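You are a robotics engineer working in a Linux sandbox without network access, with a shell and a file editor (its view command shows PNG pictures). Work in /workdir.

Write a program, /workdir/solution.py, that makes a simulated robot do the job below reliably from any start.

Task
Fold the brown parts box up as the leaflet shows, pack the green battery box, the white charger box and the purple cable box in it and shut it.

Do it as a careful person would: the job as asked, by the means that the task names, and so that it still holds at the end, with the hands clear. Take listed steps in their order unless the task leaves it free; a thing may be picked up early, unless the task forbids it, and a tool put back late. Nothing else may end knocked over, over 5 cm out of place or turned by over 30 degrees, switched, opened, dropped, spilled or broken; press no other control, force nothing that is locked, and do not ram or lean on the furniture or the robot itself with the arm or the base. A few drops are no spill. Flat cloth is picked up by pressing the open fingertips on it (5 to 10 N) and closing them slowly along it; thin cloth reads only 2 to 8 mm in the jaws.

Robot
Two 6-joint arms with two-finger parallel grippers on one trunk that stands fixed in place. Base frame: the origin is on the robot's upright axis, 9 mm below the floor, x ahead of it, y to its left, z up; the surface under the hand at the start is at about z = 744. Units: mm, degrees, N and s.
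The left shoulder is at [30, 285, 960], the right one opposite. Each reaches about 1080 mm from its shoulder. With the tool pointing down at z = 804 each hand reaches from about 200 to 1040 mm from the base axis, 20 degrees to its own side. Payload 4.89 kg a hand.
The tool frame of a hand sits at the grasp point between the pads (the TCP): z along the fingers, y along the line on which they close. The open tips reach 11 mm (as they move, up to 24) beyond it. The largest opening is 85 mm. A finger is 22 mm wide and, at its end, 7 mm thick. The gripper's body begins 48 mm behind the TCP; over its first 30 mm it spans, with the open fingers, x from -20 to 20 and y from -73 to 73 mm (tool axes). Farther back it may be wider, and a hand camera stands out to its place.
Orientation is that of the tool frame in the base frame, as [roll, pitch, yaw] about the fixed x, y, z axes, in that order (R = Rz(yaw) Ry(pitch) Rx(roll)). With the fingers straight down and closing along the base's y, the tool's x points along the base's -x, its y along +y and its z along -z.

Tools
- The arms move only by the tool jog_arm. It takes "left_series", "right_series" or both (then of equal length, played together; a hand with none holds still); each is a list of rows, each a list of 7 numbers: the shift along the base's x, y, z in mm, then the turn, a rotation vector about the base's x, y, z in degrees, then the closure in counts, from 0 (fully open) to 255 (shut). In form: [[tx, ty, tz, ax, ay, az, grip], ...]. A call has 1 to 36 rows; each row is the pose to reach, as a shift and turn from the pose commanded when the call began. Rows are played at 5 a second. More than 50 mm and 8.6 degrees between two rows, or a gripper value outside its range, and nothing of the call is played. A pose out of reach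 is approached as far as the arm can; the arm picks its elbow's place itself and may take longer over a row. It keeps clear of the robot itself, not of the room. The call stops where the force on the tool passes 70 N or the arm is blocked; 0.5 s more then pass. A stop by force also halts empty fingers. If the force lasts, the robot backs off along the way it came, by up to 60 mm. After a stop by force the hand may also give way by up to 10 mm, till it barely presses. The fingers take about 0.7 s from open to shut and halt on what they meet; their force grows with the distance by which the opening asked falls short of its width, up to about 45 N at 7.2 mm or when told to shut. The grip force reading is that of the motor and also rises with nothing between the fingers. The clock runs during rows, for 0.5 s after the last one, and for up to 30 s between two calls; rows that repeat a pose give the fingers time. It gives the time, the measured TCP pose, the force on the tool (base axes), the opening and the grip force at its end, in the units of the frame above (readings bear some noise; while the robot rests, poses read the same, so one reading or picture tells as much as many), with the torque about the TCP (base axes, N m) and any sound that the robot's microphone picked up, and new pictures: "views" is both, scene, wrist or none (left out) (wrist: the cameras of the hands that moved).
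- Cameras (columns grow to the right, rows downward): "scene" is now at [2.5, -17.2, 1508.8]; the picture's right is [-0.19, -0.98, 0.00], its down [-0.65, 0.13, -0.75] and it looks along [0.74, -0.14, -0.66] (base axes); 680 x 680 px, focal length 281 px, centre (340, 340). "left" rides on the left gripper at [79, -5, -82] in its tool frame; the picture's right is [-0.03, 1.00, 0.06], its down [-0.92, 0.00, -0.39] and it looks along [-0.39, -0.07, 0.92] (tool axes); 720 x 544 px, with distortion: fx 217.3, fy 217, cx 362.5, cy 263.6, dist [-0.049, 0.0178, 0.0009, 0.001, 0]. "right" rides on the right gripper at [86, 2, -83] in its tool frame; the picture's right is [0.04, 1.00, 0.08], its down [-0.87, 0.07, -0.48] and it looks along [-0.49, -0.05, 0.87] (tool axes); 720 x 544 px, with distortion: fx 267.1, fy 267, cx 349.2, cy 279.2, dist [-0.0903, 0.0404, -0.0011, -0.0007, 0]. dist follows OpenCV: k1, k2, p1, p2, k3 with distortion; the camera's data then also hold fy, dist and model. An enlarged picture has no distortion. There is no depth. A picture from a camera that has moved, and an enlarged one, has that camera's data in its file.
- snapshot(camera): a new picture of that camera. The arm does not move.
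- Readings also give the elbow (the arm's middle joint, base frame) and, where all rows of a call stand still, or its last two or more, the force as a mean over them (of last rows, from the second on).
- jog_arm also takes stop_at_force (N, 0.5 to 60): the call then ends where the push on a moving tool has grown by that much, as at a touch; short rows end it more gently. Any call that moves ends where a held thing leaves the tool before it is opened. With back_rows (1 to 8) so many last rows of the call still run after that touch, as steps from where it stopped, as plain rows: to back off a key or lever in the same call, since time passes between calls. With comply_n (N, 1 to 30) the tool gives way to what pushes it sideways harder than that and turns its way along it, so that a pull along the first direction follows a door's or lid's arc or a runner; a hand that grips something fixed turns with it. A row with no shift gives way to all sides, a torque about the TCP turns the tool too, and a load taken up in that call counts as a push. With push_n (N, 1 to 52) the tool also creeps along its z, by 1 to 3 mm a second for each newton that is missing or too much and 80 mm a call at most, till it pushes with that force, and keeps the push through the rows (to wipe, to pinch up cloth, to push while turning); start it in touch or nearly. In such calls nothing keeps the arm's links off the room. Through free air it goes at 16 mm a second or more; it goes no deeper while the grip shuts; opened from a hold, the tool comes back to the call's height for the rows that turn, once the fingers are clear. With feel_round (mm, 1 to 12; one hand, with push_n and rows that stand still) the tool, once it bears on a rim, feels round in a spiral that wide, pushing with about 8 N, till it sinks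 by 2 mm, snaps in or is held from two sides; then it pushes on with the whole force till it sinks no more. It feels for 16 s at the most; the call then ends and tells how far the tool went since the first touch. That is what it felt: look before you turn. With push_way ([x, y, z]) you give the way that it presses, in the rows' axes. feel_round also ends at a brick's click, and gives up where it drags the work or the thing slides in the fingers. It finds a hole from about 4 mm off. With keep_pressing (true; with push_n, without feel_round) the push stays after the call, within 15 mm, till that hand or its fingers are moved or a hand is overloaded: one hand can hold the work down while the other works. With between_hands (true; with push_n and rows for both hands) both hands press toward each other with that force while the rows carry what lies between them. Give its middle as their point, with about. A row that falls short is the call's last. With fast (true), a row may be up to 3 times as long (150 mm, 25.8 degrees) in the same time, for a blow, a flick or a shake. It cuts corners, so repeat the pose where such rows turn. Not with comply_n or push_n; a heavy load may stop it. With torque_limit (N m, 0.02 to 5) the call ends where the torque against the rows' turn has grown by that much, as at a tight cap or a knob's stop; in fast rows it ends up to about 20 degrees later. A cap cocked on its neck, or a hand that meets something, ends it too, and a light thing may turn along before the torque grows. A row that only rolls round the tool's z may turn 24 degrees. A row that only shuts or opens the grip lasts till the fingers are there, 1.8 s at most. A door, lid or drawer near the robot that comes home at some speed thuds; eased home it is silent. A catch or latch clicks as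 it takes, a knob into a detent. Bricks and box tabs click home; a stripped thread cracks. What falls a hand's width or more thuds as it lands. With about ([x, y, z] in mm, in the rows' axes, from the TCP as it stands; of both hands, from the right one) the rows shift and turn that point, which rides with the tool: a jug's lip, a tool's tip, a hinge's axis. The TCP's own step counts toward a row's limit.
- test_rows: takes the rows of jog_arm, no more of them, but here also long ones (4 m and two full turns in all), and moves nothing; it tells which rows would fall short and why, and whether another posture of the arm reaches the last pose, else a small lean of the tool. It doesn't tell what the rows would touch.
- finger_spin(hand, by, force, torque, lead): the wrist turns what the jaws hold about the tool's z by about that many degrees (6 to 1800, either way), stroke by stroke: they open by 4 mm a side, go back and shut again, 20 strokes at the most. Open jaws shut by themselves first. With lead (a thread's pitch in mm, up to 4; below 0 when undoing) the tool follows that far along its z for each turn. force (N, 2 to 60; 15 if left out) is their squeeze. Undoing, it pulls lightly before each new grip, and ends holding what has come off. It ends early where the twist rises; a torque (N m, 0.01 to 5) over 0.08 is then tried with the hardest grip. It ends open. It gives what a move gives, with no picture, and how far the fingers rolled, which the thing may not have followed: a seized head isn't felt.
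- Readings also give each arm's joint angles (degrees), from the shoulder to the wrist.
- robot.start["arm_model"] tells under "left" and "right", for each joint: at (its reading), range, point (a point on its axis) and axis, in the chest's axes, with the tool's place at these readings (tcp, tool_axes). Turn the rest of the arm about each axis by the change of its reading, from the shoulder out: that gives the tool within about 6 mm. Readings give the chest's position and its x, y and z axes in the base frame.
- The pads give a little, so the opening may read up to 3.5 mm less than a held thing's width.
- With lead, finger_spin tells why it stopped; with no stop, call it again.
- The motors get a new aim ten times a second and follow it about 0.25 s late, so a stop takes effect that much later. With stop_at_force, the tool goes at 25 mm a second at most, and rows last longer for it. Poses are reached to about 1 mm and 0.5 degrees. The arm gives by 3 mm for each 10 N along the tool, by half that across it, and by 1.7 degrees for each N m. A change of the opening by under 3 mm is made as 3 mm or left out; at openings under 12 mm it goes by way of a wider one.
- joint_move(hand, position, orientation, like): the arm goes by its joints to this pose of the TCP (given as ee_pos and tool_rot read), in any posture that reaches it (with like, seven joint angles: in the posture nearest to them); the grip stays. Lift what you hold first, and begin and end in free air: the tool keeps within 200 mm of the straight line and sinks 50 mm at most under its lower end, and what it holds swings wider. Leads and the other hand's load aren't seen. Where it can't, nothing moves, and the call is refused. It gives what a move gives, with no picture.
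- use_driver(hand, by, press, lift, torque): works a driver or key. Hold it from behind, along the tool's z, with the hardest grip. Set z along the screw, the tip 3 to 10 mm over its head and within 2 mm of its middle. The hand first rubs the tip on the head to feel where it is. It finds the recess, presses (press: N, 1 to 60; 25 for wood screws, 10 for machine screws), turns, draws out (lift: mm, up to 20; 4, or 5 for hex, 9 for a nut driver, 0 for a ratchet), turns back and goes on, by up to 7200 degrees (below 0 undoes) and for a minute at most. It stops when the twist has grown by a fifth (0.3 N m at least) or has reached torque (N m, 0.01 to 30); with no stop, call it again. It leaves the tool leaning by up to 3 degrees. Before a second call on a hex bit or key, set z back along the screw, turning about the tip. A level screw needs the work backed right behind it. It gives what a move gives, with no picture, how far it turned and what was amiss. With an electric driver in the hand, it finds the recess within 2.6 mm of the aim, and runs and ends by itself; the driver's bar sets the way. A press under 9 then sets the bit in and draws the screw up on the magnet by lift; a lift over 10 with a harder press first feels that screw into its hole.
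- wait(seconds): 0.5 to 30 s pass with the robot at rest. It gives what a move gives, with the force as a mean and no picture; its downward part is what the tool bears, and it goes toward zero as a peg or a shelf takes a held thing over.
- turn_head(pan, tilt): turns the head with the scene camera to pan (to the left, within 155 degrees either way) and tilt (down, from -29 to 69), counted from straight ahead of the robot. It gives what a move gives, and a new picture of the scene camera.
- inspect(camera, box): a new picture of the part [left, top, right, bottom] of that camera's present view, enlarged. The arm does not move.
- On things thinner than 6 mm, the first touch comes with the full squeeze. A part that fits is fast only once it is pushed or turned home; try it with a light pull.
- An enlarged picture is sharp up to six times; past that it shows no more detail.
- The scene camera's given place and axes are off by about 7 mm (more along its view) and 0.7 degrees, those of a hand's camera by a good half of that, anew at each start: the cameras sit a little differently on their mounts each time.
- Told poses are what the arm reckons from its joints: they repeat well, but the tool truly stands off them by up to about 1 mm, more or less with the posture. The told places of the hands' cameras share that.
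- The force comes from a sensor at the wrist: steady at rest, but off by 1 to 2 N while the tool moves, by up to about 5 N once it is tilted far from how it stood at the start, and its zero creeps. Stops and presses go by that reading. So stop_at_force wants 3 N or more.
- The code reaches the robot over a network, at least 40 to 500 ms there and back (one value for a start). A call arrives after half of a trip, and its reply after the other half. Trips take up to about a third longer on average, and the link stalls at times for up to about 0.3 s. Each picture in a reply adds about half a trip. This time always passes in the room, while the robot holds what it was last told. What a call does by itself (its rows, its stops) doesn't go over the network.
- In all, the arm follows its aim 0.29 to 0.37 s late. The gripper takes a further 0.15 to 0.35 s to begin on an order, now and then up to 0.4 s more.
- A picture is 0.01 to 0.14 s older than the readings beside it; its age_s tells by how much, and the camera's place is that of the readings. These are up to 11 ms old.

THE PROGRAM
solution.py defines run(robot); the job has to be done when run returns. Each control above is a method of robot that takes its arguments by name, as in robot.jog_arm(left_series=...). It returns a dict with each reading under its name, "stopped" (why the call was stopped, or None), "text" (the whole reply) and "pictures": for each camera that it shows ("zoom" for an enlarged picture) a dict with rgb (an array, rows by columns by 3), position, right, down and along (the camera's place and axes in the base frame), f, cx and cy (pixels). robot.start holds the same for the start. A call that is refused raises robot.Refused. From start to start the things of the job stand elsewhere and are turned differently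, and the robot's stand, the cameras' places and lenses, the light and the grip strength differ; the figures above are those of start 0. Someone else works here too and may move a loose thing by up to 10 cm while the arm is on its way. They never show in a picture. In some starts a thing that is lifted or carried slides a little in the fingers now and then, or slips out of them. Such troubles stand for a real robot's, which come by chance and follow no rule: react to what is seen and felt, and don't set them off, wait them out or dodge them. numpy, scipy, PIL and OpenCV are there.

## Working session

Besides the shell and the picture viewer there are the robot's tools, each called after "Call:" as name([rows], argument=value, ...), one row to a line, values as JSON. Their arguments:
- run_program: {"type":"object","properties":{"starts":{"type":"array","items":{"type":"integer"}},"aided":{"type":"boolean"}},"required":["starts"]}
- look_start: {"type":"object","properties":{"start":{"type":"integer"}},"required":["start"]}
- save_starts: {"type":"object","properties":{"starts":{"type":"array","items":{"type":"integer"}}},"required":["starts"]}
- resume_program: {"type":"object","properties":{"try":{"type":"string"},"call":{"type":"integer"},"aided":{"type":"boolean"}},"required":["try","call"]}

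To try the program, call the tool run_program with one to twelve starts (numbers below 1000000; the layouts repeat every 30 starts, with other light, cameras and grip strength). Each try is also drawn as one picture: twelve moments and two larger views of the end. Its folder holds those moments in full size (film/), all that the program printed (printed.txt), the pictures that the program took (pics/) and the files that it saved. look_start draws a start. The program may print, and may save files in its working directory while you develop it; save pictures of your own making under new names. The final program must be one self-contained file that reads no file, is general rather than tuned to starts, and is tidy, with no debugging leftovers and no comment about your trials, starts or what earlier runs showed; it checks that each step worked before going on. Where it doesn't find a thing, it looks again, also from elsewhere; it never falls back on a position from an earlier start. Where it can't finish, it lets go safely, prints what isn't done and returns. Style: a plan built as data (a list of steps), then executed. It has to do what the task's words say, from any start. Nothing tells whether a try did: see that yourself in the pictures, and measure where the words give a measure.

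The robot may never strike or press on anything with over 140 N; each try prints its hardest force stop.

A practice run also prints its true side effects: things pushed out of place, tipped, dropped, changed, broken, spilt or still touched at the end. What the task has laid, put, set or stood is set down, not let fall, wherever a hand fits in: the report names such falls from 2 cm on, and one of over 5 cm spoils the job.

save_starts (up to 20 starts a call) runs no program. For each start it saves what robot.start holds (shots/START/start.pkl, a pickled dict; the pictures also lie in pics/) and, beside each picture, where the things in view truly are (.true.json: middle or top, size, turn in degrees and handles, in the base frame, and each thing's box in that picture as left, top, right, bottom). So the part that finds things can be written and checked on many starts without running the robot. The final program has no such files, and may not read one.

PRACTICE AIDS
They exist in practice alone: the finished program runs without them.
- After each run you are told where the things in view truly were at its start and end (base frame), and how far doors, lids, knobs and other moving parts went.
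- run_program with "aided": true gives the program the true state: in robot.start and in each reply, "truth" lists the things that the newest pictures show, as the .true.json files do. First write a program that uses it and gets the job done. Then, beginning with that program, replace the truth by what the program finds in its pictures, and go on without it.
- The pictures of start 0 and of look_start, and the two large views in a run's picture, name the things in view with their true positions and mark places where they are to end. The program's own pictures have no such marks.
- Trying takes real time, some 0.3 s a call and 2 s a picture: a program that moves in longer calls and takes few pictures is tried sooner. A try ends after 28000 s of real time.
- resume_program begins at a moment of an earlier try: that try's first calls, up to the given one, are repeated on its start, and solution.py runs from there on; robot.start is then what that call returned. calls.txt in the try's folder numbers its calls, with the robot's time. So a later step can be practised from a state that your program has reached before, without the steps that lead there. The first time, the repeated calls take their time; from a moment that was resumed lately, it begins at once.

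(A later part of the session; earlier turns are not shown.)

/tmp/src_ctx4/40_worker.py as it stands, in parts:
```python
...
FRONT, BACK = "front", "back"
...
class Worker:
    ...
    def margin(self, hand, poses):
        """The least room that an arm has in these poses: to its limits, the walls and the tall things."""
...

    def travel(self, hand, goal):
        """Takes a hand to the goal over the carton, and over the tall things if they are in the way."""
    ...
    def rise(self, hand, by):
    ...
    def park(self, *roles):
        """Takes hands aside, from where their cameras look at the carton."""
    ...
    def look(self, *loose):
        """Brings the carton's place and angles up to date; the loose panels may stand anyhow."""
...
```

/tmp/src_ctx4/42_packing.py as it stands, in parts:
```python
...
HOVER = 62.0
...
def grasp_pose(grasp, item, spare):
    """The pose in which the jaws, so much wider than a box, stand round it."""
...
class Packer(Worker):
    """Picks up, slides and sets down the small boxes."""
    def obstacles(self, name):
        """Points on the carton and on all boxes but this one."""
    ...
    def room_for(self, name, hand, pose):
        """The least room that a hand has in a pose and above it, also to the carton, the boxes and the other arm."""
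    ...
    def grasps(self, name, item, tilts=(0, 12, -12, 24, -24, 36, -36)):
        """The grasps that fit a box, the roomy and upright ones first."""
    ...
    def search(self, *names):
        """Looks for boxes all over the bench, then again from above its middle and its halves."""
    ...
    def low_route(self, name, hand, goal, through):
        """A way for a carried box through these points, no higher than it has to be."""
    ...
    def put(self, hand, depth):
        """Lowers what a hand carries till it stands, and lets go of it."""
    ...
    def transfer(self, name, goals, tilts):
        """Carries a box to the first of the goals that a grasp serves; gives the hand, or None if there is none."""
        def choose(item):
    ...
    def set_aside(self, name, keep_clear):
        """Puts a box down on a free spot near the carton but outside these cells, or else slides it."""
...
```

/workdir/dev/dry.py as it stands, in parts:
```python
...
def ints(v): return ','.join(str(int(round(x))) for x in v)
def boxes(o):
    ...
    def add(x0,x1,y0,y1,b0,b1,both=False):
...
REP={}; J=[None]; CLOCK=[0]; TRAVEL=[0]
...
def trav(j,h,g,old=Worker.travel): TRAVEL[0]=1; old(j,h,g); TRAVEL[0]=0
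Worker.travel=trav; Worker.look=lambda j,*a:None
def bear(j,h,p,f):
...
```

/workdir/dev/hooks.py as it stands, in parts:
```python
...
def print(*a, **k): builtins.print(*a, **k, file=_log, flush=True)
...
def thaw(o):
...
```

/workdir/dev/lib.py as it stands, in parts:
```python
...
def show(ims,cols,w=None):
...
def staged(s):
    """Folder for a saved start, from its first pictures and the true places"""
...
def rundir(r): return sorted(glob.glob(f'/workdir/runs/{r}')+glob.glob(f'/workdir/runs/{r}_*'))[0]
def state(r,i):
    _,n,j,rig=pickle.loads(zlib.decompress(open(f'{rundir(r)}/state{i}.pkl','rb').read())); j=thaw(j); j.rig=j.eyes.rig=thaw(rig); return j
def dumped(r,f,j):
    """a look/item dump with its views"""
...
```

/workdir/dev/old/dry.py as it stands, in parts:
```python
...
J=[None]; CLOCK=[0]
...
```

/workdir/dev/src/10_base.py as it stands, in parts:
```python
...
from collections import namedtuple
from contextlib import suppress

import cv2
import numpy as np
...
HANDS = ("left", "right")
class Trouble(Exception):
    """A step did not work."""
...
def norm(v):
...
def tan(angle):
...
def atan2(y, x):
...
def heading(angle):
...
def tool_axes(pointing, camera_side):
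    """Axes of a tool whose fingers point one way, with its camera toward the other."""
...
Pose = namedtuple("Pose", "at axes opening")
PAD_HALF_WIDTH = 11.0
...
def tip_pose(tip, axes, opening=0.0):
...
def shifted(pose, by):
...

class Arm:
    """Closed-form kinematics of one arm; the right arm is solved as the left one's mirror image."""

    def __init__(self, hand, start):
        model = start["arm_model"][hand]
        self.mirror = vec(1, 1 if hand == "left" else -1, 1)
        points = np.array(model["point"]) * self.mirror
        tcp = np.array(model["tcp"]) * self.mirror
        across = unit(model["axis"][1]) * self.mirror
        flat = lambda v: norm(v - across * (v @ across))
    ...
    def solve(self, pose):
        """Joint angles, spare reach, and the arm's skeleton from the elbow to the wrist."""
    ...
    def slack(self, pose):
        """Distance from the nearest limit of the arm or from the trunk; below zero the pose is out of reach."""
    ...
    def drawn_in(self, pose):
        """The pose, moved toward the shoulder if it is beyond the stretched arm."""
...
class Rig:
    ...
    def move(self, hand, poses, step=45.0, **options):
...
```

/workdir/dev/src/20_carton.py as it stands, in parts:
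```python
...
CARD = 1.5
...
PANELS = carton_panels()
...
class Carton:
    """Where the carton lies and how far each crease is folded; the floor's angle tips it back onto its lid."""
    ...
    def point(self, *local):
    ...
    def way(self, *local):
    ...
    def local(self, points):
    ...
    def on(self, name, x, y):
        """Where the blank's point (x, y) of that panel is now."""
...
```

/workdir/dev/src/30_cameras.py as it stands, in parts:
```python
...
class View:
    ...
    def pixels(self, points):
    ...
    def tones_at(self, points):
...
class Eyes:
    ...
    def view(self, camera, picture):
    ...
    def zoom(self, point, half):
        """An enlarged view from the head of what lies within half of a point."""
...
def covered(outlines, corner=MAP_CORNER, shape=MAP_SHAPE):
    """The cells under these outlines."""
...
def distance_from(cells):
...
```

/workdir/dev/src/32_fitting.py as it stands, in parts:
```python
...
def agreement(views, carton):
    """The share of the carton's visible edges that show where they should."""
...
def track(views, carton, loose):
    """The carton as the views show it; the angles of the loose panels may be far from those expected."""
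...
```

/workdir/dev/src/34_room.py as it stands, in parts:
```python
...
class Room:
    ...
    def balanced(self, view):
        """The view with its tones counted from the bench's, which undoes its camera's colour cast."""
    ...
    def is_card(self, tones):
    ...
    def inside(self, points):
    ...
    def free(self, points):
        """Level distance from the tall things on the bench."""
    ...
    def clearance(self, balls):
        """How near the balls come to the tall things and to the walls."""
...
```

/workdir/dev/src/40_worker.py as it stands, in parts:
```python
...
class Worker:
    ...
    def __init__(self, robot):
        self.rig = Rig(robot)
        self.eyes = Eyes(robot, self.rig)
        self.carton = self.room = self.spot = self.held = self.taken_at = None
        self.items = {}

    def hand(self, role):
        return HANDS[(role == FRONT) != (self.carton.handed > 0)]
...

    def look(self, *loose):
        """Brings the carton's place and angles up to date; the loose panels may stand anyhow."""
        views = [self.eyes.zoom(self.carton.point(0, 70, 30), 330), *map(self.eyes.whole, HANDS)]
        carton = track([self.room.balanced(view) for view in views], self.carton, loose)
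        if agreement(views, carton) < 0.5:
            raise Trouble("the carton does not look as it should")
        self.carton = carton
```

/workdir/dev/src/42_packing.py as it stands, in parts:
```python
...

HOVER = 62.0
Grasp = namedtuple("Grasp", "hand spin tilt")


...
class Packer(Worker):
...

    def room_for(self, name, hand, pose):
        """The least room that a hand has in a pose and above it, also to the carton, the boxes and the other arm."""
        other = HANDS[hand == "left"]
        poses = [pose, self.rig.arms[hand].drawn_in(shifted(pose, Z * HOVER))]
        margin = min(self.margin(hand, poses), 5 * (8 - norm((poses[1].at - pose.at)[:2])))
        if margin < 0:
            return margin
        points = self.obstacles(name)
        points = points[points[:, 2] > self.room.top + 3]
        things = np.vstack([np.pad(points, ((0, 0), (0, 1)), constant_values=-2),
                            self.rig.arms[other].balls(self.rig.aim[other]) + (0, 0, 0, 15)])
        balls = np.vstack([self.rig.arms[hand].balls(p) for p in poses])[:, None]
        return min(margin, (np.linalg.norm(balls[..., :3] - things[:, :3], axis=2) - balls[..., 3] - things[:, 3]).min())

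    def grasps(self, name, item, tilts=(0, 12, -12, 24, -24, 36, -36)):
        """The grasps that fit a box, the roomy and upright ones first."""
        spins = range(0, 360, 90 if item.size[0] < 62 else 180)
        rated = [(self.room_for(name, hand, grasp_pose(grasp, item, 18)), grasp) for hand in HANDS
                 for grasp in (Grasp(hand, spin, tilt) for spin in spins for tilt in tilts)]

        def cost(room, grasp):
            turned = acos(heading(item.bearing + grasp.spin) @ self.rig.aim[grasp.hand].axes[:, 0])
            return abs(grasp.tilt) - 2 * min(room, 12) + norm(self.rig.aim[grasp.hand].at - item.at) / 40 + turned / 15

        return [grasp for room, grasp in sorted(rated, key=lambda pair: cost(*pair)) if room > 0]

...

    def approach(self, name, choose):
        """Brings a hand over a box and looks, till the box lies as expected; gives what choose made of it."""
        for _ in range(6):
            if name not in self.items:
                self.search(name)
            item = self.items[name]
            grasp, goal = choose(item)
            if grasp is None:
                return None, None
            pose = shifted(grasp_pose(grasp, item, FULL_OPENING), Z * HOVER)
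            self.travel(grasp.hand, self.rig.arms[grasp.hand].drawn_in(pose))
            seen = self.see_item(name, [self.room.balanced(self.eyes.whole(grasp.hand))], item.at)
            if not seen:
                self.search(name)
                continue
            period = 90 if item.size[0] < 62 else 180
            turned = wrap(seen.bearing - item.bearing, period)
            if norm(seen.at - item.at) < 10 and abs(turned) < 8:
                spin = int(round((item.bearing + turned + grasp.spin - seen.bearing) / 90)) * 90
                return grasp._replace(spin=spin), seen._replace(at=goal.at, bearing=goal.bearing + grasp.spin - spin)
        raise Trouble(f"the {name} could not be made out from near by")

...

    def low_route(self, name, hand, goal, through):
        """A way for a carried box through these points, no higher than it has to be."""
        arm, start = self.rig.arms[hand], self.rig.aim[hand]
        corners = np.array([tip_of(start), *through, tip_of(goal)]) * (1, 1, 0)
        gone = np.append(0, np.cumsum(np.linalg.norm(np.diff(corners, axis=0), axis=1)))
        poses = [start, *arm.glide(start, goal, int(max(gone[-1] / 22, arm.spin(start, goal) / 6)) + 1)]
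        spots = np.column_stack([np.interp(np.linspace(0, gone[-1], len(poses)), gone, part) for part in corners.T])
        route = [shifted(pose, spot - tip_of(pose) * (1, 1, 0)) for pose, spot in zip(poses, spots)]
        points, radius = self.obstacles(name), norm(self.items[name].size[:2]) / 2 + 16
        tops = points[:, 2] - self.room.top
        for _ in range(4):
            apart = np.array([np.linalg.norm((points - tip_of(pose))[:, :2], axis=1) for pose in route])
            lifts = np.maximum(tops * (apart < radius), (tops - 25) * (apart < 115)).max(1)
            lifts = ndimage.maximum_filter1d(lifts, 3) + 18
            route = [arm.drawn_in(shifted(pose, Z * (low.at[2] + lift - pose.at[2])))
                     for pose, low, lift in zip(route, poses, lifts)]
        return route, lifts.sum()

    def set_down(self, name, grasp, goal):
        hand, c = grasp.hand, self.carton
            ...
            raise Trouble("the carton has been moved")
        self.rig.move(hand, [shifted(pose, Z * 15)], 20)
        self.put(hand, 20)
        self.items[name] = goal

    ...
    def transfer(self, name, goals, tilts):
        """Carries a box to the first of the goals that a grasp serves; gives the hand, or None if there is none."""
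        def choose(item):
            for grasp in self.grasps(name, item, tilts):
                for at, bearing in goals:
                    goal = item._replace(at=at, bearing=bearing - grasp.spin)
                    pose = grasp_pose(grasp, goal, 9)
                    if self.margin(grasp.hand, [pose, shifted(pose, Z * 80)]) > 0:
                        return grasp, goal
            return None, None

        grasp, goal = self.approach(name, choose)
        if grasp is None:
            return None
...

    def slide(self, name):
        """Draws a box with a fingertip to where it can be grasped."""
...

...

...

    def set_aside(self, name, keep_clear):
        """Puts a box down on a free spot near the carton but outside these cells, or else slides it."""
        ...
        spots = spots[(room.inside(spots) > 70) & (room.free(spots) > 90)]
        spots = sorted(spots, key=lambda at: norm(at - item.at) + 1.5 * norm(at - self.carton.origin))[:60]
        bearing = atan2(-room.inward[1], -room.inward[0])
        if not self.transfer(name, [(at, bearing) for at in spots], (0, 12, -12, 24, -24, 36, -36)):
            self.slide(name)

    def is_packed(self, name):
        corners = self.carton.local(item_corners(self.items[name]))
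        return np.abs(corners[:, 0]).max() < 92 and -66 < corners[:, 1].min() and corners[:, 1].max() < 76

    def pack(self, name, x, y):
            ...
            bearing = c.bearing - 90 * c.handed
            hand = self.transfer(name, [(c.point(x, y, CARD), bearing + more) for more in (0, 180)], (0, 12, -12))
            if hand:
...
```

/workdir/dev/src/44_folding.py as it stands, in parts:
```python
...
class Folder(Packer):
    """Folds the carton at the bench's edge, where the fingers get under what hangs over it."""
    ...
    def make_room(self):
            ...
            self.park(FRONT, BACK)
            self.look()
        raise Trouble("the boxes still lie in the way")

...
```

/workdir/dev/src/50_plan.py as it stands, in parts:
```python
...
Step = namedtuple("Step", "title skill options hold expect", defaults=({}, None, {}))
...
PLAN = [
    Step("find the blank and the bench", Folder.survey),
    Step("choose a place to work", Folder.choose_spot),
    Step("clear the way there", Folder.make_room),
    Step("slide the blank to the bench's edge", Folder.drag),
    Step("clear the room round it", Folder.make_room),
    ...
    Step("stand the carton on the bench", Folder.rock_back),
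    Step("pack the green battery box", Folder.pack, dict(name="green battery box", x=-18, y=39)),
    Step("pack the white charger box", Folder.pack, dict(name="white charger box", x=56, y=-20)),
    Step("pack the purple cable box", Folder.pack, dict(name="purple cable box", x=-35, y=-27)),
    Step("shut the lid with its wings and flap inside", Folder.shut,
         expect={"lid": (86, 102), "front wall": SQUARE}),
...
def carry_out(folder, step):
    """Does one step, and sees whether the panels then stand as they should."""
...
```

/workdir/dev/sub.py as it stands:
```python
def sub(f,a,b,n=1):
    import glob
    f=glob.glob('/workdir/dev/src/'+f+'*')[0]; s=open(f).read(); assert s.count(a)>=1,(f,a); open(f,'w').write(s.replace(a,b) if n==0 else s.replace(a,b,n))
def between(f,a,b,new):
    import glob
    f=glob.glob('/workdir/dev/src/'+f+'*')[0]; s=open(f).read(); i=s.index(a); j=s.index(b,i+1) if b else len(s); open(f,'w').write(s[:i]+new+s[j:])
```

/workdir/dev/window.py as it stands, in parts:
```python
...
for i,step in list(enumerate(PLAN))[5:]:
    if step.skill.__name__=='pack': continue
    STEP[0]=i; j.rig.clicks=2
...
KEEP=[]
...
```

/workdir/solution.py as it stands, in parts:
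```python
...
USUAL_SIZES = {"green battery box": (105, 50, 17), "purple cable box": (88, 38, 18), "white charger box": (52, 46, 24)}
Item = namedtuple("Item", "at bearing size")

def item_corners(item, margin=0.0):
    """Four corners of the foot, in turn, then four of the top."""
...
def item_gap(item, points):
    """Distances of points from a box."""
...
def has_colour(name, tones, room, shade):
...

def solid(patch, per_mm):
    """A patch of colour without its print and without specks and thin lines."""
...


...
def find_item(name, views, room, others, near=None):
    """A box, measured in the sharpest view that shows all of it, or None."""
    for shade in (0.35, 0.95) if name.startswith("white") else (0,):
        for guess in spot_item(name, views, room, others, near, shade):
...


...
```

```bash
cd /workdir; cat > /tmp/e.py <<'E'
exec(open('/workdir/dev/sub.py').read())
between('42','    def slide(self','    def set_aside','''    def slides(self, name):
        """Ways to draw a box with a fingertip, as hand, pose and shift; first those that end where it can be grasped."""
        item, points = self.items[name], self.obstacles(name)
        points[:, 2] = self.room.top + 5

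        def leeway(shift):
            there = item._replace(at=item.at + shift)
            corners = item_corners(there)
            return min(*item_gap(there, points), *self.room.inside(corners), *self.room.free(corners), 12)

        leans = [heading(angle) * tan(lean) for lean in (15, 30, 45, 55, 62) for angle in range(90, 271, 15)]
        poses = [tip_pose(item.at + Z * item.size[2] - axes[:, 0] * PAD_HALF_WIDTH, axes)
                 for axes in (tool_axes(-Z - lean, lean) for lean in leans)]
        touches = [(hand, pose) for pose in poses for hand in HANDS if self.room_for(name, hand, pose) > 4]
        shifts = [heading(angle) * far for far in (50, 90, 130, 180, 240) for angle in range(0, 360, 20)]
        shifts = [shift for shift in shifts if min(map(leeway, np.linspace(0, shift, 11))) > leeway(0) - 1]
        served = (shift for shift in shifts
                  if all(self.grasps(name, item._replace(at=item.at + shift * share), (0,)) for share in (0.7, 1)))
        for shift in chain(served, sorted(shifts, key=lambda shift: norm(item.at + shift - self.spot.origin))):
            for hand, pose in touches:
                if all(self.room_for(name, hand, shifted(pose, shift * share)) > 4 for share in (1, 0.65, 0.3)):
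                    yield hand, pose, shift

    def slide(self, name):
        hand, pose, shift = next(self.slides(name), [None] * 3)
        if not hand:
            raise Trouble(f"no hand gets at the {name}")
        self.travel(hand, shifted(pose, Z * 12))
        if self.rig.move(hand, [shifted(pose, -Z * 8)], 2, stop_at_force=3):
            pressed = shifted(self.rig.aim[hand], -Z * 2.5)
            self.rig.move(hand, [pressed, shifted(pressed, shift)], 8)
        self.rise(hand, HOVER)
        self.search(name)

''')
sub('10','from contextlib import suppress\n','from contextlib import suppress\nfrom itertools import chain\n')
E
python3 /tmp/e.py; cat > dev/mc.py <<'E'
"""mc.py SEED N: dry packing of one box from random places, in rooms of real runs"""
import sys; ARGS=sys.argv[1:]; sys.argv=['x','0']
exec(open('/workdir/dev/dry.py').read())
rng=np.random.default_rng(int(ARGS[0])); runs=[d.split('/')[-2] for d in sorted(glob.glob('/workdir/runs/03*/state20.pkl'))]; DID=[]
def slide(j,n):
    hand,pose,shift=next(j.slides(n),[None]*3)
    if not hand: raise Trouble('no hand')
    j.travel(hand,shifted(pose,Z*12)); j.rig.move(hand,[pose,shifted(pose,shift)],20); j.rise(hand,HOVER); j.items[n]=j.items[n]._replace(at=j.items[n].at+shift); j.park(FRONT,BACK); DID.append('S')
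Packer.slide=slide
def pick(j,n,g,old=Packer.pick): DID.append('P'); old(j,n,g)
Packer.pick=pick; tally={}
for k in range(int(ARGS[1])):
    r=runs[rng.integers(len(runs))] if k else '031_start32'; J[0]=None; j=state(r,20); J[0]=j; j.see_item=lambda n,*a:j.items[n]; j.eyes.whole=lambda h:None; j.room.balanced=lambda v:v
    step=PLAN[21+rng.integers(3)*(k>0)]; n=step.options['name']; it=j.items[n]
    while k:
        it=it._replace(at=j.room.point(rng.uniform(60,470),rng.uniform(j.room.ends[0]+110,j.room.ends[1]-150)),bearing=rng.uniform(0,180)); P=j.obstacles(n); P[:,2]=it.at[2]+5
        if item_gap(it,P).min()>15 and j.room.free(item_corners(it)).min()>25 and norm(it.at[:2])<1190: break
    j.items[n]=it; DID.clear(); REP.clear(); t0=time.time(); res='ok'
    try: carry_out(j,step)
    except Trouble as t: res=str(t)[-22:]
    key=''.join(DID)+' '+res; tally[key]=tally.get(key,0)+1; bad='; '.join(f'{a} {v:.0f}' for a,(v,i) in REP.items() if v<-4)
    if res!='ok' or bad or not k or time.time()-t0>25: print(r[-2:],n[0],ints(np.array(j.room.local(it.at))-(0,j.room.ends[0])),'free%.0f'%j.room.free(it.at),key,bad,'%.0fs'%(time.time()-t0),flush=True)
print(tally)
E
(timeout 500 python3 dev/mc.py 1 100 > /tmp/m1 & timeout 500 python3 dev/mc.py 2 100 > /tmp/m2; wait); cat /tmp/m1 /tmp/m2
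```

```text
32 g 405,163 free166 SP ok  2s
32 w 368,372 free74 PPP  not lie in the carton  1s
43 p 316,765 free78 PP ok hands -37 0s
58 p 470,357 free74 PP ok B room -8 0s
33 w 398,807 free72  no hand  3s
33 w 399,870 free130  no hand  3s
32 g 337,782 free120 PPP  not lie in the carton  1s
53 w 415,968 free142 P ok F room -21 0s
53 w 435,1022 free194 P ok F room -28 0s
{'SP ok': 12, 'P ok': 75, 'PPP  not lie in the carton': 2, 'PP ok': 9, ' no hand': 2}
32 g 405,163 free166 SP ok  2s
53 g 430,923 free114 P ok F room -44 0s
36 p 358,966 free156 PPP  not lie in the carton  1s
32 g 394,751 free54 SSS  not lie in the carton  3s
32 g 359,674 free82 PPP  not lie in the carton  1s
32 p 337,643 free104 PPP  not lie in the carton  1s
53 p 330,675 free74 PP ok hands -15 0s
53 g 314,1000 free114 P ok F room -26 0s
33 w 453,800 free54  no hand  3s
{'SP ok': 5, 'P ok': 80, 'PP ok': 8, 'PPP  not lie in the carton': 3, 'PSP ok': 1, 'SSS  not lie in the carton': 1, 'SSP ok': 1, ' no hand': 1}
```

```bash
cd /workdir
cat > /tmp/h.py <<'E'
import sys; sys.argv=['x','1','0']
exec(open('/workdir/dev/mc.py').read())
def sd(j,n,g,goal,old=Packer.set_down):
    print('  approach',{a:(round(v),i) for a,(v,i) in REP.items() if v<-4}); REP.clear(); old(j,n,g,goal); print('  ',tuple(g),'->',ints(j.carton.local(goal.at)),{a:(round(v),i) for a,(v,i) in REP.items() if v<-4}); REP.clear()
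Packer.set_down=sd
for r,n,d,a,b in (('32',0,337,782,40),('32',1,368,372,10),('53',0,430,923,150),('53',0,314,1000,20),('53',1,435,1022,20),('43',2,316,765,0)):
  for b in (b,b+60,b+120):
    J[0]=None; j=state('031_start'+r,20); J[0]=j; j.see_item=lambda n,*a:j.items[n]; j.eyes.whole=lambda h:None; j.room.balanced=lambda v:v
    step=PLAN[21+n]; m=step.options['name']; j.items[m]=j.items[m]._replace(at=j.room.point(d,j.room.ends[0]+a),bearing=b); REP.clear()
    import io,contextlib; o=io.StringIO()
    with contextlib.redirect_stdout(o):
        print(r,m[0],ints(j.carton.local(j.items[m].at)),b,j.items[m].size)
        try: carry_out(j,step)
        except Trouble as t: print('  TROUBLE')
    o=o.getvalue().replace('  approach {}\n','')
    if 'TROUBLE' in o or "':" in o: print(o,end=''); break
E
python3 /tmp/h.py
```

```text
{}
32 g -211,-5,0 40 [98.6 42.2 17. ]
   ('left', 180, -24) -> -230,2,0 {}
   ('left', 180, -24) -> -230,2,0 {}
   ('left', 180, -24) -> -230,2,0 {}
  TROUBLE
32 w -230,406,0 10 [49.  41.3 24. ]
   ('right', 180, -24) -> -187,191,0 {}
   ('right', 180, -24) -> -187,191,0 {}
   ('right', 180, -24) -> -187,191,0 {}
  TROUBLE
53 g -314,-182,0 150 [96.1 45.9 17. ]
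   ('left', 0, -12) -> -18,39,2 {'F room': (-42, '-212,-103,52')}
53 g -202,-264,0 20 [96.1 45.9 17. ]
   ('left', 180, 0) -> -18,39,2 {'F room': (-26, '-200,-155,49')}
53 w -324,-280,0 20 [51.  46.1 24. ]
   ('left', 180, -12) -> 56,-20,2 {'F room': (-29, '-269,-165,41')}
43 p -181,185,0 0 [89.9 36.2 18. ]
   ('left', 180, -24) -> 41,-189,0 {'hands': (-27, '35,-188,23')}
  approach {'hands': (-11, '38,-185,115')}
   ('right', 180, 0) -> -35,-27,2 {}
```

```bash
cd /workdir; cat > /tmp/e.py <<'E'
exec(open('/workdir/dev/sub.py').read())
sub('10','''class Arm:
''','''def ball_gap(these, those):
    return (np.linalg.norm(these[:, None, :3] - those[:, :3], axis=2) - these[:, None, 3] - those[:, 3]).min()


class Arm:
''')
between('42','    def room_for','    def grasps','''    def arm_room(self, hand, poses):
        """The least room that an arm has in these poses, also to the other arm."""
        arms, other = self.rig.arms, HANDS[hand == "left"]
        balls = np.vstack([arms[hand].balls(pose) for pose in poses])
        return min(self.margin(hand, poses), ball_gap(balls, arms[other].balls(self.rig.aim[other])) - 15)

    def room_for(self, name, hand, pose):
        """The least room that a hand has in a pose and above it, also to the carton and the other boxes."""
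        above = self.rig.arms[hand].drawn_in(shifted(pose, Z * HOVER))
        room = min(self.arm_room(hand, [pose, above]), 5 * (8 - norm((above.at - pose.at)[:2])))
        if room < 0:
            return room
        points = self.obstacles(name)
        things = np.column_stack([points, np.where(points[:, 2] > self.room.top + 3, -2, -np.inf)])
        return min(room, *(ball_gap(self.rig.arms[hand].balls(p), things) for p in (pose, above)))

''')
sub('42','''    def low_route(self, name, hand, goal, through):
        """A way for a carried box through these points, no higher than it has to be."""
        arm, start = self.rig.arms[hand], self.rig.aim[hand]
''','''    def low_route(self, name, arm, start, goal, through):
        """A way for a carried box through these points, no higher than it has to be, and the sum of its heights."""
''')
between('42','    def set_down','        self.look()\n        if c.apart','''    def carry_route(self, name, grasp, goal):
        """The lowest way to a box's goal that leaves the arm room: straight, or round behind the carton."""
        c, places = self.carton, (self.items[name], goal)
        first, last = (c.point(-195, c.local(place.at)[1], 0) for place in places)
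        ends = [grasp_pose(grasp, place, 0) for place in places]
        routes = [self.low_route(name, self.rig.arms[grasp.hand], *ends, way) for way in ([], [last], [first, last])]
        return min(routes, key=lambda found: found[1] - 1000 * min(0, self.arm_room(grasp.hand, found[0])))[0]

    def set_down(self, name, grasp, goal):
        hand, c = grasp.hand, self.carton
        start = self.rig.aim[hand]
        *route, pose = (p._replace(opening=start.opening)
                        for p in (*self.carry_route(name, grasp, goal), grasp_pose(grasp, goal, 0)))
        self.rig.move(hand, [shifted(start, Z * 8), *route], 28)
''')
between('42','        def choose(item):','        grasp, goal = self.approach','''        def choose(item):
            for grasp in self.grasps(name, item, tilts):
                places = (item._replace(at=at, bearing=bearing - grasp.spin) for at, bearing in goals)
                served = (goal for goal in places if self.arm_room(
                    grasp.hand, [shifted(grasp_pose(grasp, goal, 9), Z * up) for up in (0, 80)]) > 0)
                for goal in islice(served, 3):
                    if self.arm_room(grasp.hand, self.carry_route(name, grasp, goal)) > 0:
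                        return grasp, goal
            return None, None

''')
sub('10','import chain\n','import chain, islice\n')
between('42','        spots = sorted(spots','    def is_packed','''        spots = sorted(spots, key=lambda at: norm(at - item.at) + 1.5 * norm(at - self.carton.origin))
        bearing = atan2(-room.inward[1], -room.inward[0])
        goals = ((at, bearing) for at in spots if self.grasps(name, Item(at + room.inward * 15, bearing, item.size), (0,)))
        if not self.transfer(name, list(islice(goals, 60)), ALL_TILTS):
            self.slide(name)

''')
sub('42','tilts=(0, 12, -12, 24, -24, 36, -36)','tilts=ALL_TILTS')
sub('42','HOVER = 62.0\n','HOVER = 62.0\nALL_TILTS = (0, 12, -12, 24, -24, 36, -36)\n')
sub('42','for more in (0, 180)], (0, 12, -12))','for more in (0, 180)], ALL_TILTS[:3])')
E
python3 /tmp/e.py; (timeout 550 python3 dev/mc.py 1 100 > /tmp/m1 2>&1 & timeout 550 python3 dev/mc.py 2 100 > /tmp/m2 2>&1; wait); cat /tmp/m1 /tmp/m2
```

```text
32 g 405,163 free166 SP ok  11s
58 p 470,357 free74 PP ok B room -8 2s
33 w 398,807 free72  no hand  16s
33 w 399,870 free130  no hand  17s
{'SP ok': 12, 'P ok': 73, 'PP ok': 13, ' no hand': 2}
32 g 405,163 free166 SP ok  11s
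53 g 430,923 free114 PPP  not lie in the carton  6s
33 w 453,800 free54  no hand  17s
{'SP ok': 5, 'P ok': 78, 'PPP  not lie in the carton': 1, 'PP ok': 13, 'SPP ok': 2, ' no hand': 1}
```

```bash
cd /workdir; grep -n -A14 '^\[20' runs/031_start43/log.txt | cut -c1-110; sed -n 286,300p runs/031_start43/calls.txt | tr '\n' ';'; cat > /tmp/i.py <<'E'
exec(open('/workdir/dev/lib.py').read())
ims=[]
for r,pat in (('031_start43','item2[89]*g'),('031_start43','item304g'),('031_start58','item332w')):
    j=state(r,20)
    for f in sorted(glob.glob(rundir(r)+'/'+pat+'.pkl')):
        d,V=dumped(r,f.split('/')[-1][:-4],j); print(f[-12:],d['got'] and ints(d['got'].at),d['true'] and (d['true']['centre'],d['true']['yaw'])); ims.append(V[1 if len(V)>1 else 0].rgb)
show(ims,3,460)
E
python3 /tmp/i.py
```

```text
51:[20 rock_back 284 t495] 
52-pack the green battery box: the fingers met something on their way down to the green battery box
53-  item 304 green  NONE
54-  item 309 green  err 7,-11,1,-3,-1
55-  item 309 green  moved 76,15
56-  item 309 purple NONE
57-  item 311 green  moved -8,12
58-  pick 316 green  right 0 0 w47.1 ask44.6 got47.2 16.7N
59-[21 pack 326 t551] 
60-  pick 336 white  right 270 0 w54.6 ask49.0 got53.7 15.9N
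61-  item 346 white  err 2,1,0,1,-8
62-[22 pack 346 t579] 
63-  pick 356 purple left 0 12 w38.3 ask32.7 got37.5 16.8N
64-[23 pack 367 t613] 
65-  look 389 a90 mv 1,-10,1 err 0,2,0 bw=88 lid=93 flap=87
286 497.3 s snapshot;287 497.5 s snapshot;288 502.2 s jog_arm;289 502.3 s snapshot;290 503.8 s jog_arm;291 505.7 s jog_arm;292 507.3 s jog_arm;293 508.8 s jog_arm;294 510.3 s jog_arm;295 513.1 s jog_arm;296 514.6 s jog_arm;297 514.7 s inspect;298 514.9 s snapshot;299 515.1 s snapshot;300 515.5 s inspect;item289g.pkl 808,-558,734 ([809.0, -558.0, 742.0], 58.0)
item304g.pkl None ([877.0, -532.0, 742.0], 56.0)
item332w.pkl None ([635.0, 128.0, 743.0], -175.0)
```

View /workdir/dev/v.png

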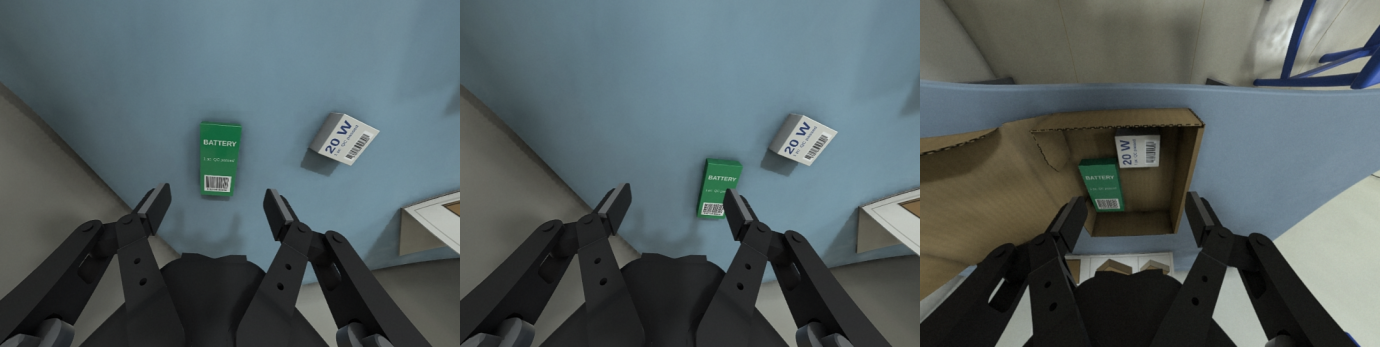

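```bash
cd /workdir; cat > /tmp/i.py <<'E'
exec(open('/workdir/dev/lib.py').read())
ims=[]
for r in sorted(glob.glob('/workdir/runs/029*/state23.pkl')+glob.glob('/workdir/runs/031*/state23.pkl')):
    r=r.split('/')[-2]; j=state(r,20)
    for f in sorted(glob.glob(rundir(r)+'/item[23]*w.pkl')):
        d=thaw(pickle.load(open(f,'rb')))
        if d['near'] is None or norm(d['carton'].local(d['near']))>80: continue
        d,V=dumped(r,f.split('/')[-1][:-4],j); v=V[0]; c=d['carton']; n=d['name']
        P=np.array([[d['near']+c.way(x,y,22) for x in range(-16,17,2)] for y in range(-16,17,2)]); t,cl=v.tones_at(P); w=t[...,0]/j.room.card[0]
        print(r[-2:],d['got'] and ints(c.local(d['got'].at)[:2])+' '+ints(d['got'].size[:2]),'warm',ints(100*np.percentile(w,(20,50,80))),'light',ints(100*np.percentile(t[...,2],(20,50,80))),'share %.2f'%has_colour(n,t,j.room,.95).mean(),'card %.2f'%j.room.is_card(t).mean(),cl.mean())
        if r[-2:] in ('58','53'):
            x,y=np.int32(v.pixels(P[8,8])); s=np.s_[y-70:y+70,x-70:x+70]; ims+=[v.rgb[s],has_colour(n,v.tones,j.room,.35)[s],has_colour(n,v.tones,j.room,.95)[s]]
show(ims,6,180)
E
python3 /tmp/i.py
```

```text
Traceback (most recent call last):
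  File "/tmp/i.py", line 8, in <module>
    d,V=dumped(r,f.split('/')[-1][:-4],j); v=V[0]; c=d['carton']; n=d['name']
        ~~~~~~^^^^^^^^^^^^^^^^^^^^^^^^^^^
  File "<string>", line 57, in dumped
  File "/workdir/dev/src/34_room.py", line 38, in balanced
    if view.camera not in self.casts and len(tones) >= 20:
                          ^^^^^^^^^^
AttributeError: 'Room' object has no attribute 'casts'
```

View /workdir/dev/v.png

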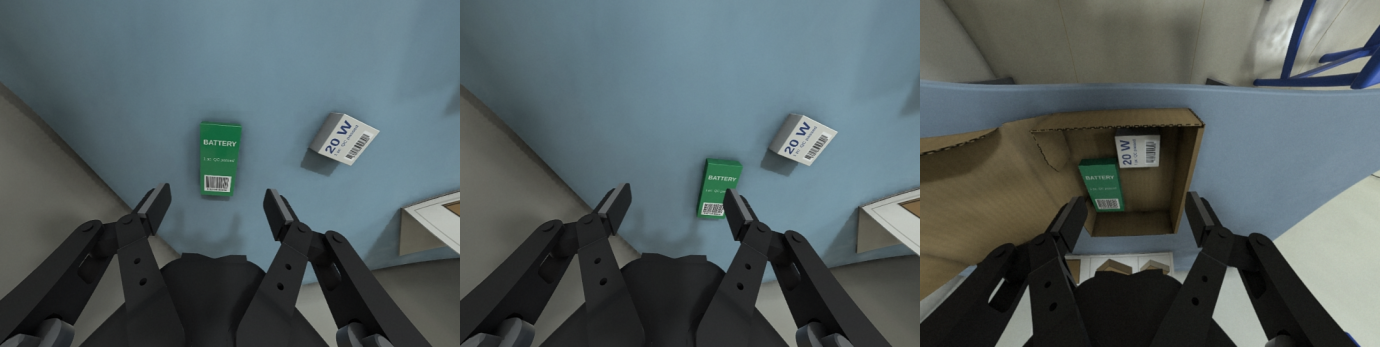

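```bash
cd /workdir; sed -i "s/j=thaw(j); j.rig=j.eyes.rig=thaw(rig); return j/j=thaw(j); j.rig=j.eyes.rig=thaw(rig); j.room.__dict__.setdefault('casts',{}); Carton.locked=(); return j/" dev/lib.py; python3 /tmp/i.py
```

```text
37 51,-20 58,37 warm 36,41,45 light -48,-24,-13 share 0.94 card 0.00 1.0
42 51,-19 56,39 warm 31,40,44 light -22,4,16 share 0.92 card 0.00 1.0
47 51,-22 60,43 warm 40,50,55 light -48,-26,-16 share 0.97 card 0.00 1.0
55 51,-21 47,41 warm 28,35,38 light 15,51,58 share 0.91 card 0.00 1.0
57 51,-23 48,45 warm 41,50,53 light -30,-4,6 share 0.92 card 0.00 1.0
33 50,-19 55,39 warm 34,40,44 light -27,-5,6 share 0.92 card 0.00 1.0
35 53,-22 47,44 warm 38,45,50 light -43,-24,-10 share 0.96 card 0.00 1.0
36 51,-20 44,40 warm 31,40,45 light -19,5,18 share 0.94 card 0.00 1.0
43 51,-20 55,40 warm 29,36,40 light -9,18,30 share 0.89 card 0.00 1.0
46 52,-22 53,37 warm 26,35,40 light -11,12,29 share 0.89 card 0.00 1.0
53 48,-21 47,39 warm 28,36,41 light -24,-2,7 share 0.90 card 0.00 1.0
58 None warm 23,34,39 light -18,3,16 share 0.87 card 0.00 1.0
```

```bash
cd /workdir; cat > /tmp/e.py <<'E'
exec(open('/workdir/dev/sub.py').read())
sub('36','''def solid(patch''','''def shows(name, views, room, item):
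    """Whether a view has the box's colour all over the place where its top should be."""
    a, b, c, d = item_corners(item, -6)[4:]
    top = np.linspace(np.linspace(a, b, 12), np.linspace(d, c, 12), 12)
    return any(np.mean(has_colour(name, tones, room, DEEP_SHADE) & clear) > 0.55
               for tones, clear in (view.tones_at(top) for view in views))


def solid(patch''')
sub('36','Item = namedtuple','LIGHT_SHADE, DEEP_SHADE = 0.35, 0.95\nItem = namedtuple')
sub('36','for shade in (0.35, 0.95) if','for shade in (LIGHT_SHADE, DEEP_SHADE) if')
between('40','    def look(self',None,'''    def look(self, *loose):
        """Brings the carton's place and angles up to date, and gives the views; loose panels may stand anyhow."""
        views = [self.eyes.zoom(self.carton.point(0, 70, 30), 330), *map(self.eyes.whole, HANDS)]
        carton = track([self.room.balanced(view) for view in views], self.carton, loose)
        if agreement(views, carton) < 0.5:
            raise Trouble("the carton does not look as it should")
        self.carton = carton
        return views
''')
sub('40','        self.items = {}\n\n    def hand','        self.items, self.laid_in = {}, set()\n\n    def hand')
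sub('42','''        self.rig.move(hand, [shifted(pose, Z * 15)], 20)
        self.put(hand, 20)''','''        self.rig.move(hand, [shifted(pose, Z * 30)], 20)
        self.put(hand, 35)''')
sub('42','HOVER = 62.0\n','PLACES = {"green battery box": (-18, 39), "white charger box": (56, -20), "purple cable box": (-35, -27)}\nHOVER = 62.0\n')
between('42','    def is_packed',None,'''    def overhang(self, name):
        """How far a box reaches beyond the part of the carton's floor that the wings and the flap leave free."""
        return (np.abs(self.carton.local(item_corners(self.items[name]))[:, :2] - (0, 5)) - (93, 71)).max()

    def pack(self, name):
        """Lays a box on the carton's floor, by way of a better place if it lies awkwardly."""
        for _ in range(5):
            self.park(FRONT, BACK)
            views, c = self.look("back wall"), self.carton
            if name not in self.items or name in self.laid_in and not shows(name, views, self.room, self.items[name]):
                self.search(name)
            if self.overhang(name) < 0:
                return
            goals = [(c.point(*PLACES[name], CARD), c.bearing - 90 * c.handed + more) for more in (0, 180)]
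            if self.transfer(name, goals, ALL_TILTS[:3]):
                self.laid_in.add(name)
            elif self.overhang(name) < 15:
                return
            else:
                self.set_aside(name, distance_from(covered(map(c.outline, PANELS))) < 45)
        raise Trouble(f"the {name} does not lie in the carton")

    def check_contents(self):
        for name in PLACES:
            self.pack(name)
''')
sub('50',', x=-18, y=39','');sub('50',', x=56, y=-20','');sub('50',', x=-35, y=-27)),\n',')),\n    Step("see that all three lie in the carton", Folder.check_contents),\n')
E
python3 /tmp/e.py; sed -i 's/^Worker.travel=trav; Worker.look=lambda j,\*a:None/Worker.travel=trav; Worker.look=lambda j,*a:None; shows=lambda *a:True/' dev/dry.py; python3 dev/mc.py 3 6
cat > /tmp/b.py <<'E'
import sys; sys.argv=['x']
exec(open('/workdir/dev/window.py').read())
J[0]=None; j=staged(26); J[0]=j; j.room.from_tall[:]=500; room=j.room
for handed in (1,-1):
  for al in (-250,-175,-100,-25,50):
    sp=Carton(room.point(55,al),38.2-90*handed,handed); j.carton=sp; worst={}
    for i,role,at,z,x,o in KEEP:
        p=Pose(sp.point(*at),tool_axes(sp.way(*z),sp.way(*x)),o); arm=j.rig.arms[j.hand(role)]; jn,spare,sk=arm.solve(p)
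        why='reach' if spare<8 else 'elbow' if jn[2]>156 else 'trunk/j'
        for k,v in (('room',room.clearance(arm.balls(p))),(why,arm.slack(p))):
            if v<worst.get((k,role[0]+str(i)),0): worst[k,role[0]+str(i)]=v
    print(handed,al,ints(sp.origin[:2]),'; '.join(w+' '+' '.join(f'{k[1]}:{v:.0f}' for k,v in worst.items() if k[0]==w) for w in ('room','reach','elbow','trunk/j')))
E
python3 /tmp/b.py
```

```text
Traceback (most recent call last):
  File "/workdir/dev/mc.py", line 19, in <module>
    try: carry_out(j,step)
         ~~~~~~~~~^^^^^^^^
  File "/workdir/dev/src/50_plan.py", line 75, in carry_out
    step.skill(folder, **step.options)
    ~~~~~~~~~~^^^^^^^^^^^^^^^^^^^^^^^^
  File "/workdir/dev/src/42_packing.py", line 244, in pack
    if name not in self.items or name in self.laid_in and not shows(name, views, self.room, self.items[name]):
                                         ^^^^^^^^^^^^
AttributeError: 'Folder' object has no attribute 'laid_in'. Did you mean: 'lying_in'?
Traceback (most recent call last):
  File "/tmp/b.py", line 2, in <module>
    exec(open('/workdir/dev/window.py').read())
    ~~~~^^^^^^^^^^^^^^^^^^^^^^^^^^^^^^^^^^^^^^^
  File "<string>", line 16, in <module>
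  File "/workdir/dev/src/50_plan.py", line 75, in carry_out
    step.skill(folder, **step.options)
    ~~~~~~~~~~^^^^^^^^^^^^^^^^^^^^^^^^
  File "/workdir/dev/src/42_packing.py", line 259, in check_contents
    self.pack(name)
    ~~~~~~~~~^^^^^^
  File "/workdir/dev/src/42_packing.py", line 249, in pack
    if self.transfer(name, goals, ALL_TILTS[:3]):
       ~~~~~~~~~~~~~^^^^^^^^^^^^^^^^^^^^^^^^^^^^
  File "/workdir/dev/src/42_packing.py", line 175, in transfer
    grasp, goal = self.approach(name, choose)
                  ~~~~~~~~~~~~~^^^^^^^^^^^^^^
  File "/workdir/dev/src/42_packing.py", line 85, in approach
    seen = self.see_item(name, [self.room.balanced(self.eyes.whole(grasp.hand))], item.at)
                                                   ~~~~~~~~~~~~~~~^^^^^^^^^^^^
  File "/workdir/dev/src/30_cameras.py", line 72, in whole
    return self.view(camera, self.robot.snapshot(camera=camera)["pictures"][camera])
                             ^^^^^^^^^^^^^^^^^^^
AttributeError: 'FakeRobot' object has no attribute 'snapshot'
```

```bash
cd /workdir; sed -i "s/Carton.locked=(); return j/Carton.locked=(); j.__dict__.setdefault('laid_in',set()); return j/" dev/lib.py; sed -i "s/if step.skill.__name__=='pack': continue/if step.skill.__name__ in('pack','check_contents'): continue/" dev/window.py; python3 dev/mc.py 3 6; python3 /tmp/b.py
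```

```text
32 g 405,163 free166 SP ok  10s
{'SP ok': 2, 'P ok': 3, 'PP ok': 1}
311 poses
1 -250 728,133 room b5:-188 b6:-170 b7:-170 b8:-48 b10:-48 b11:-48 b12:-170 b14:-170 b15:-170 b16:-170 b17:-284 b18:-210 b19:-170 b20:-208 b25:-324; reach b7:-151 b12:-74 b15:-72 b17:-238 b25:-181; elbow ; trunk/j 
1 -175 682,192 room b5:-126 b6:-108 b7:-108 b8:-41 b10:-37 b11:-35 b12:-108 b14:-108 b15:-108 b16:-108 b17:-217 b18:-148 b19:-108 b20:-144 b25:-257; reach b7:-142 b12:-67 b15:-61 b17:-210 b25:-148; elbow ; trunk/j 
1 -100 635,251 room b5:-64 b6:-48 b7:-48 b12:-48 b14:-48 b15:-48 b16:-48 b17:-151 b18:-86 b19:-70 b20:-81 b25:-190; reach b7:-138 b12:-65 b15:-56 b17:-186 b25:-119; elbow f10:-15 f11:-3; trunk/j f10:-26 f11:-14
1 -25 589,310 room b5:-48 b6:-48 b7:-48 b12:-48 b14:-48 b15:-48 b16:-48 b17:-84 b18:-48 b19:-48 b20:-48 b25:-123; reach b7:-140 b12:-70 b15:-56 b17:-168 b25:-95; elbow f10:-89 f11:-75; trunk/j 
1 50 543,369 room b5:-23 b6:-13 b7:-13 b12:-13 b14:-13 b15:-13 b16:-13 b17:-33 b18:-48 b19:-43 b20:-36 b25:-57; reach b7:-147 b12:-80 b15:-63 b17:-154 b25:-75; elbow f8:-30 f10:-436 f11:-440; trunk/j 
-1 -250 728,133 room f5:-170 f6:-52 f8:-170 f9:-170 f10:-170 f11:-170 f12:-200 f13:-170 f14:-48 f17:-170 f20:-170 f25:-170; reach f5:-85 f9:-64 f12:-32 f25:-59; elbow ; trunk/j b18:-6 b19:-17
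-1 -175 682,192 room f5:-108 f6:-46 f8:-108 f9:-108 f10:-108 f11:-108 f12:-134 f13:-108 f14:-18 f17:-108 f20:-108 f25:-108; reach f5:-77 f9:-55 f12:-4 f25:-55; elbow b18:-52 b19:-37; trunk/j b18:-35 b19:-49
-1 -100 635,251 room f5:-48 f6:-6 f8:-48 f9:-48 f10:-48 f11:-48 f12:-69 f13:-48 f17:-48 f20:-48 f25:-48; reach f5:-75 f9:-52 f25:-67; elbow b18:-160 b19:-177 b20:-24; trunk/j b16:-26
-1 -25 589,310 room f5:-48 f8:-48 f9:-48 f10:-48 f11:-48 f12:-48 f13:-48 f17:-48 f20:-48 f25:-48; reach f5:-78 f9:-55 f25:-85; elbow b16:-62 b18:-354 b19:-350 b20:-35; trunk/j b5:-7 b6:-2 b16:-68
-1 50 543,369 room f5:-13 f8:-13 f9:-13 f10:-13 f11:-13 f12:-13 f13:-13 f17:-13 f20:-13 f25:-13; reach f5:-88 f9:-64 f25:-108; elbow b5:-53 b6:-52 b14:-6 b16:-324 b18:-271 b19:-249 b20:-25; trunk/j b16:-121
```

```bash
cd /workdir
python3 dev/build.py
```

```text
(no output)
```

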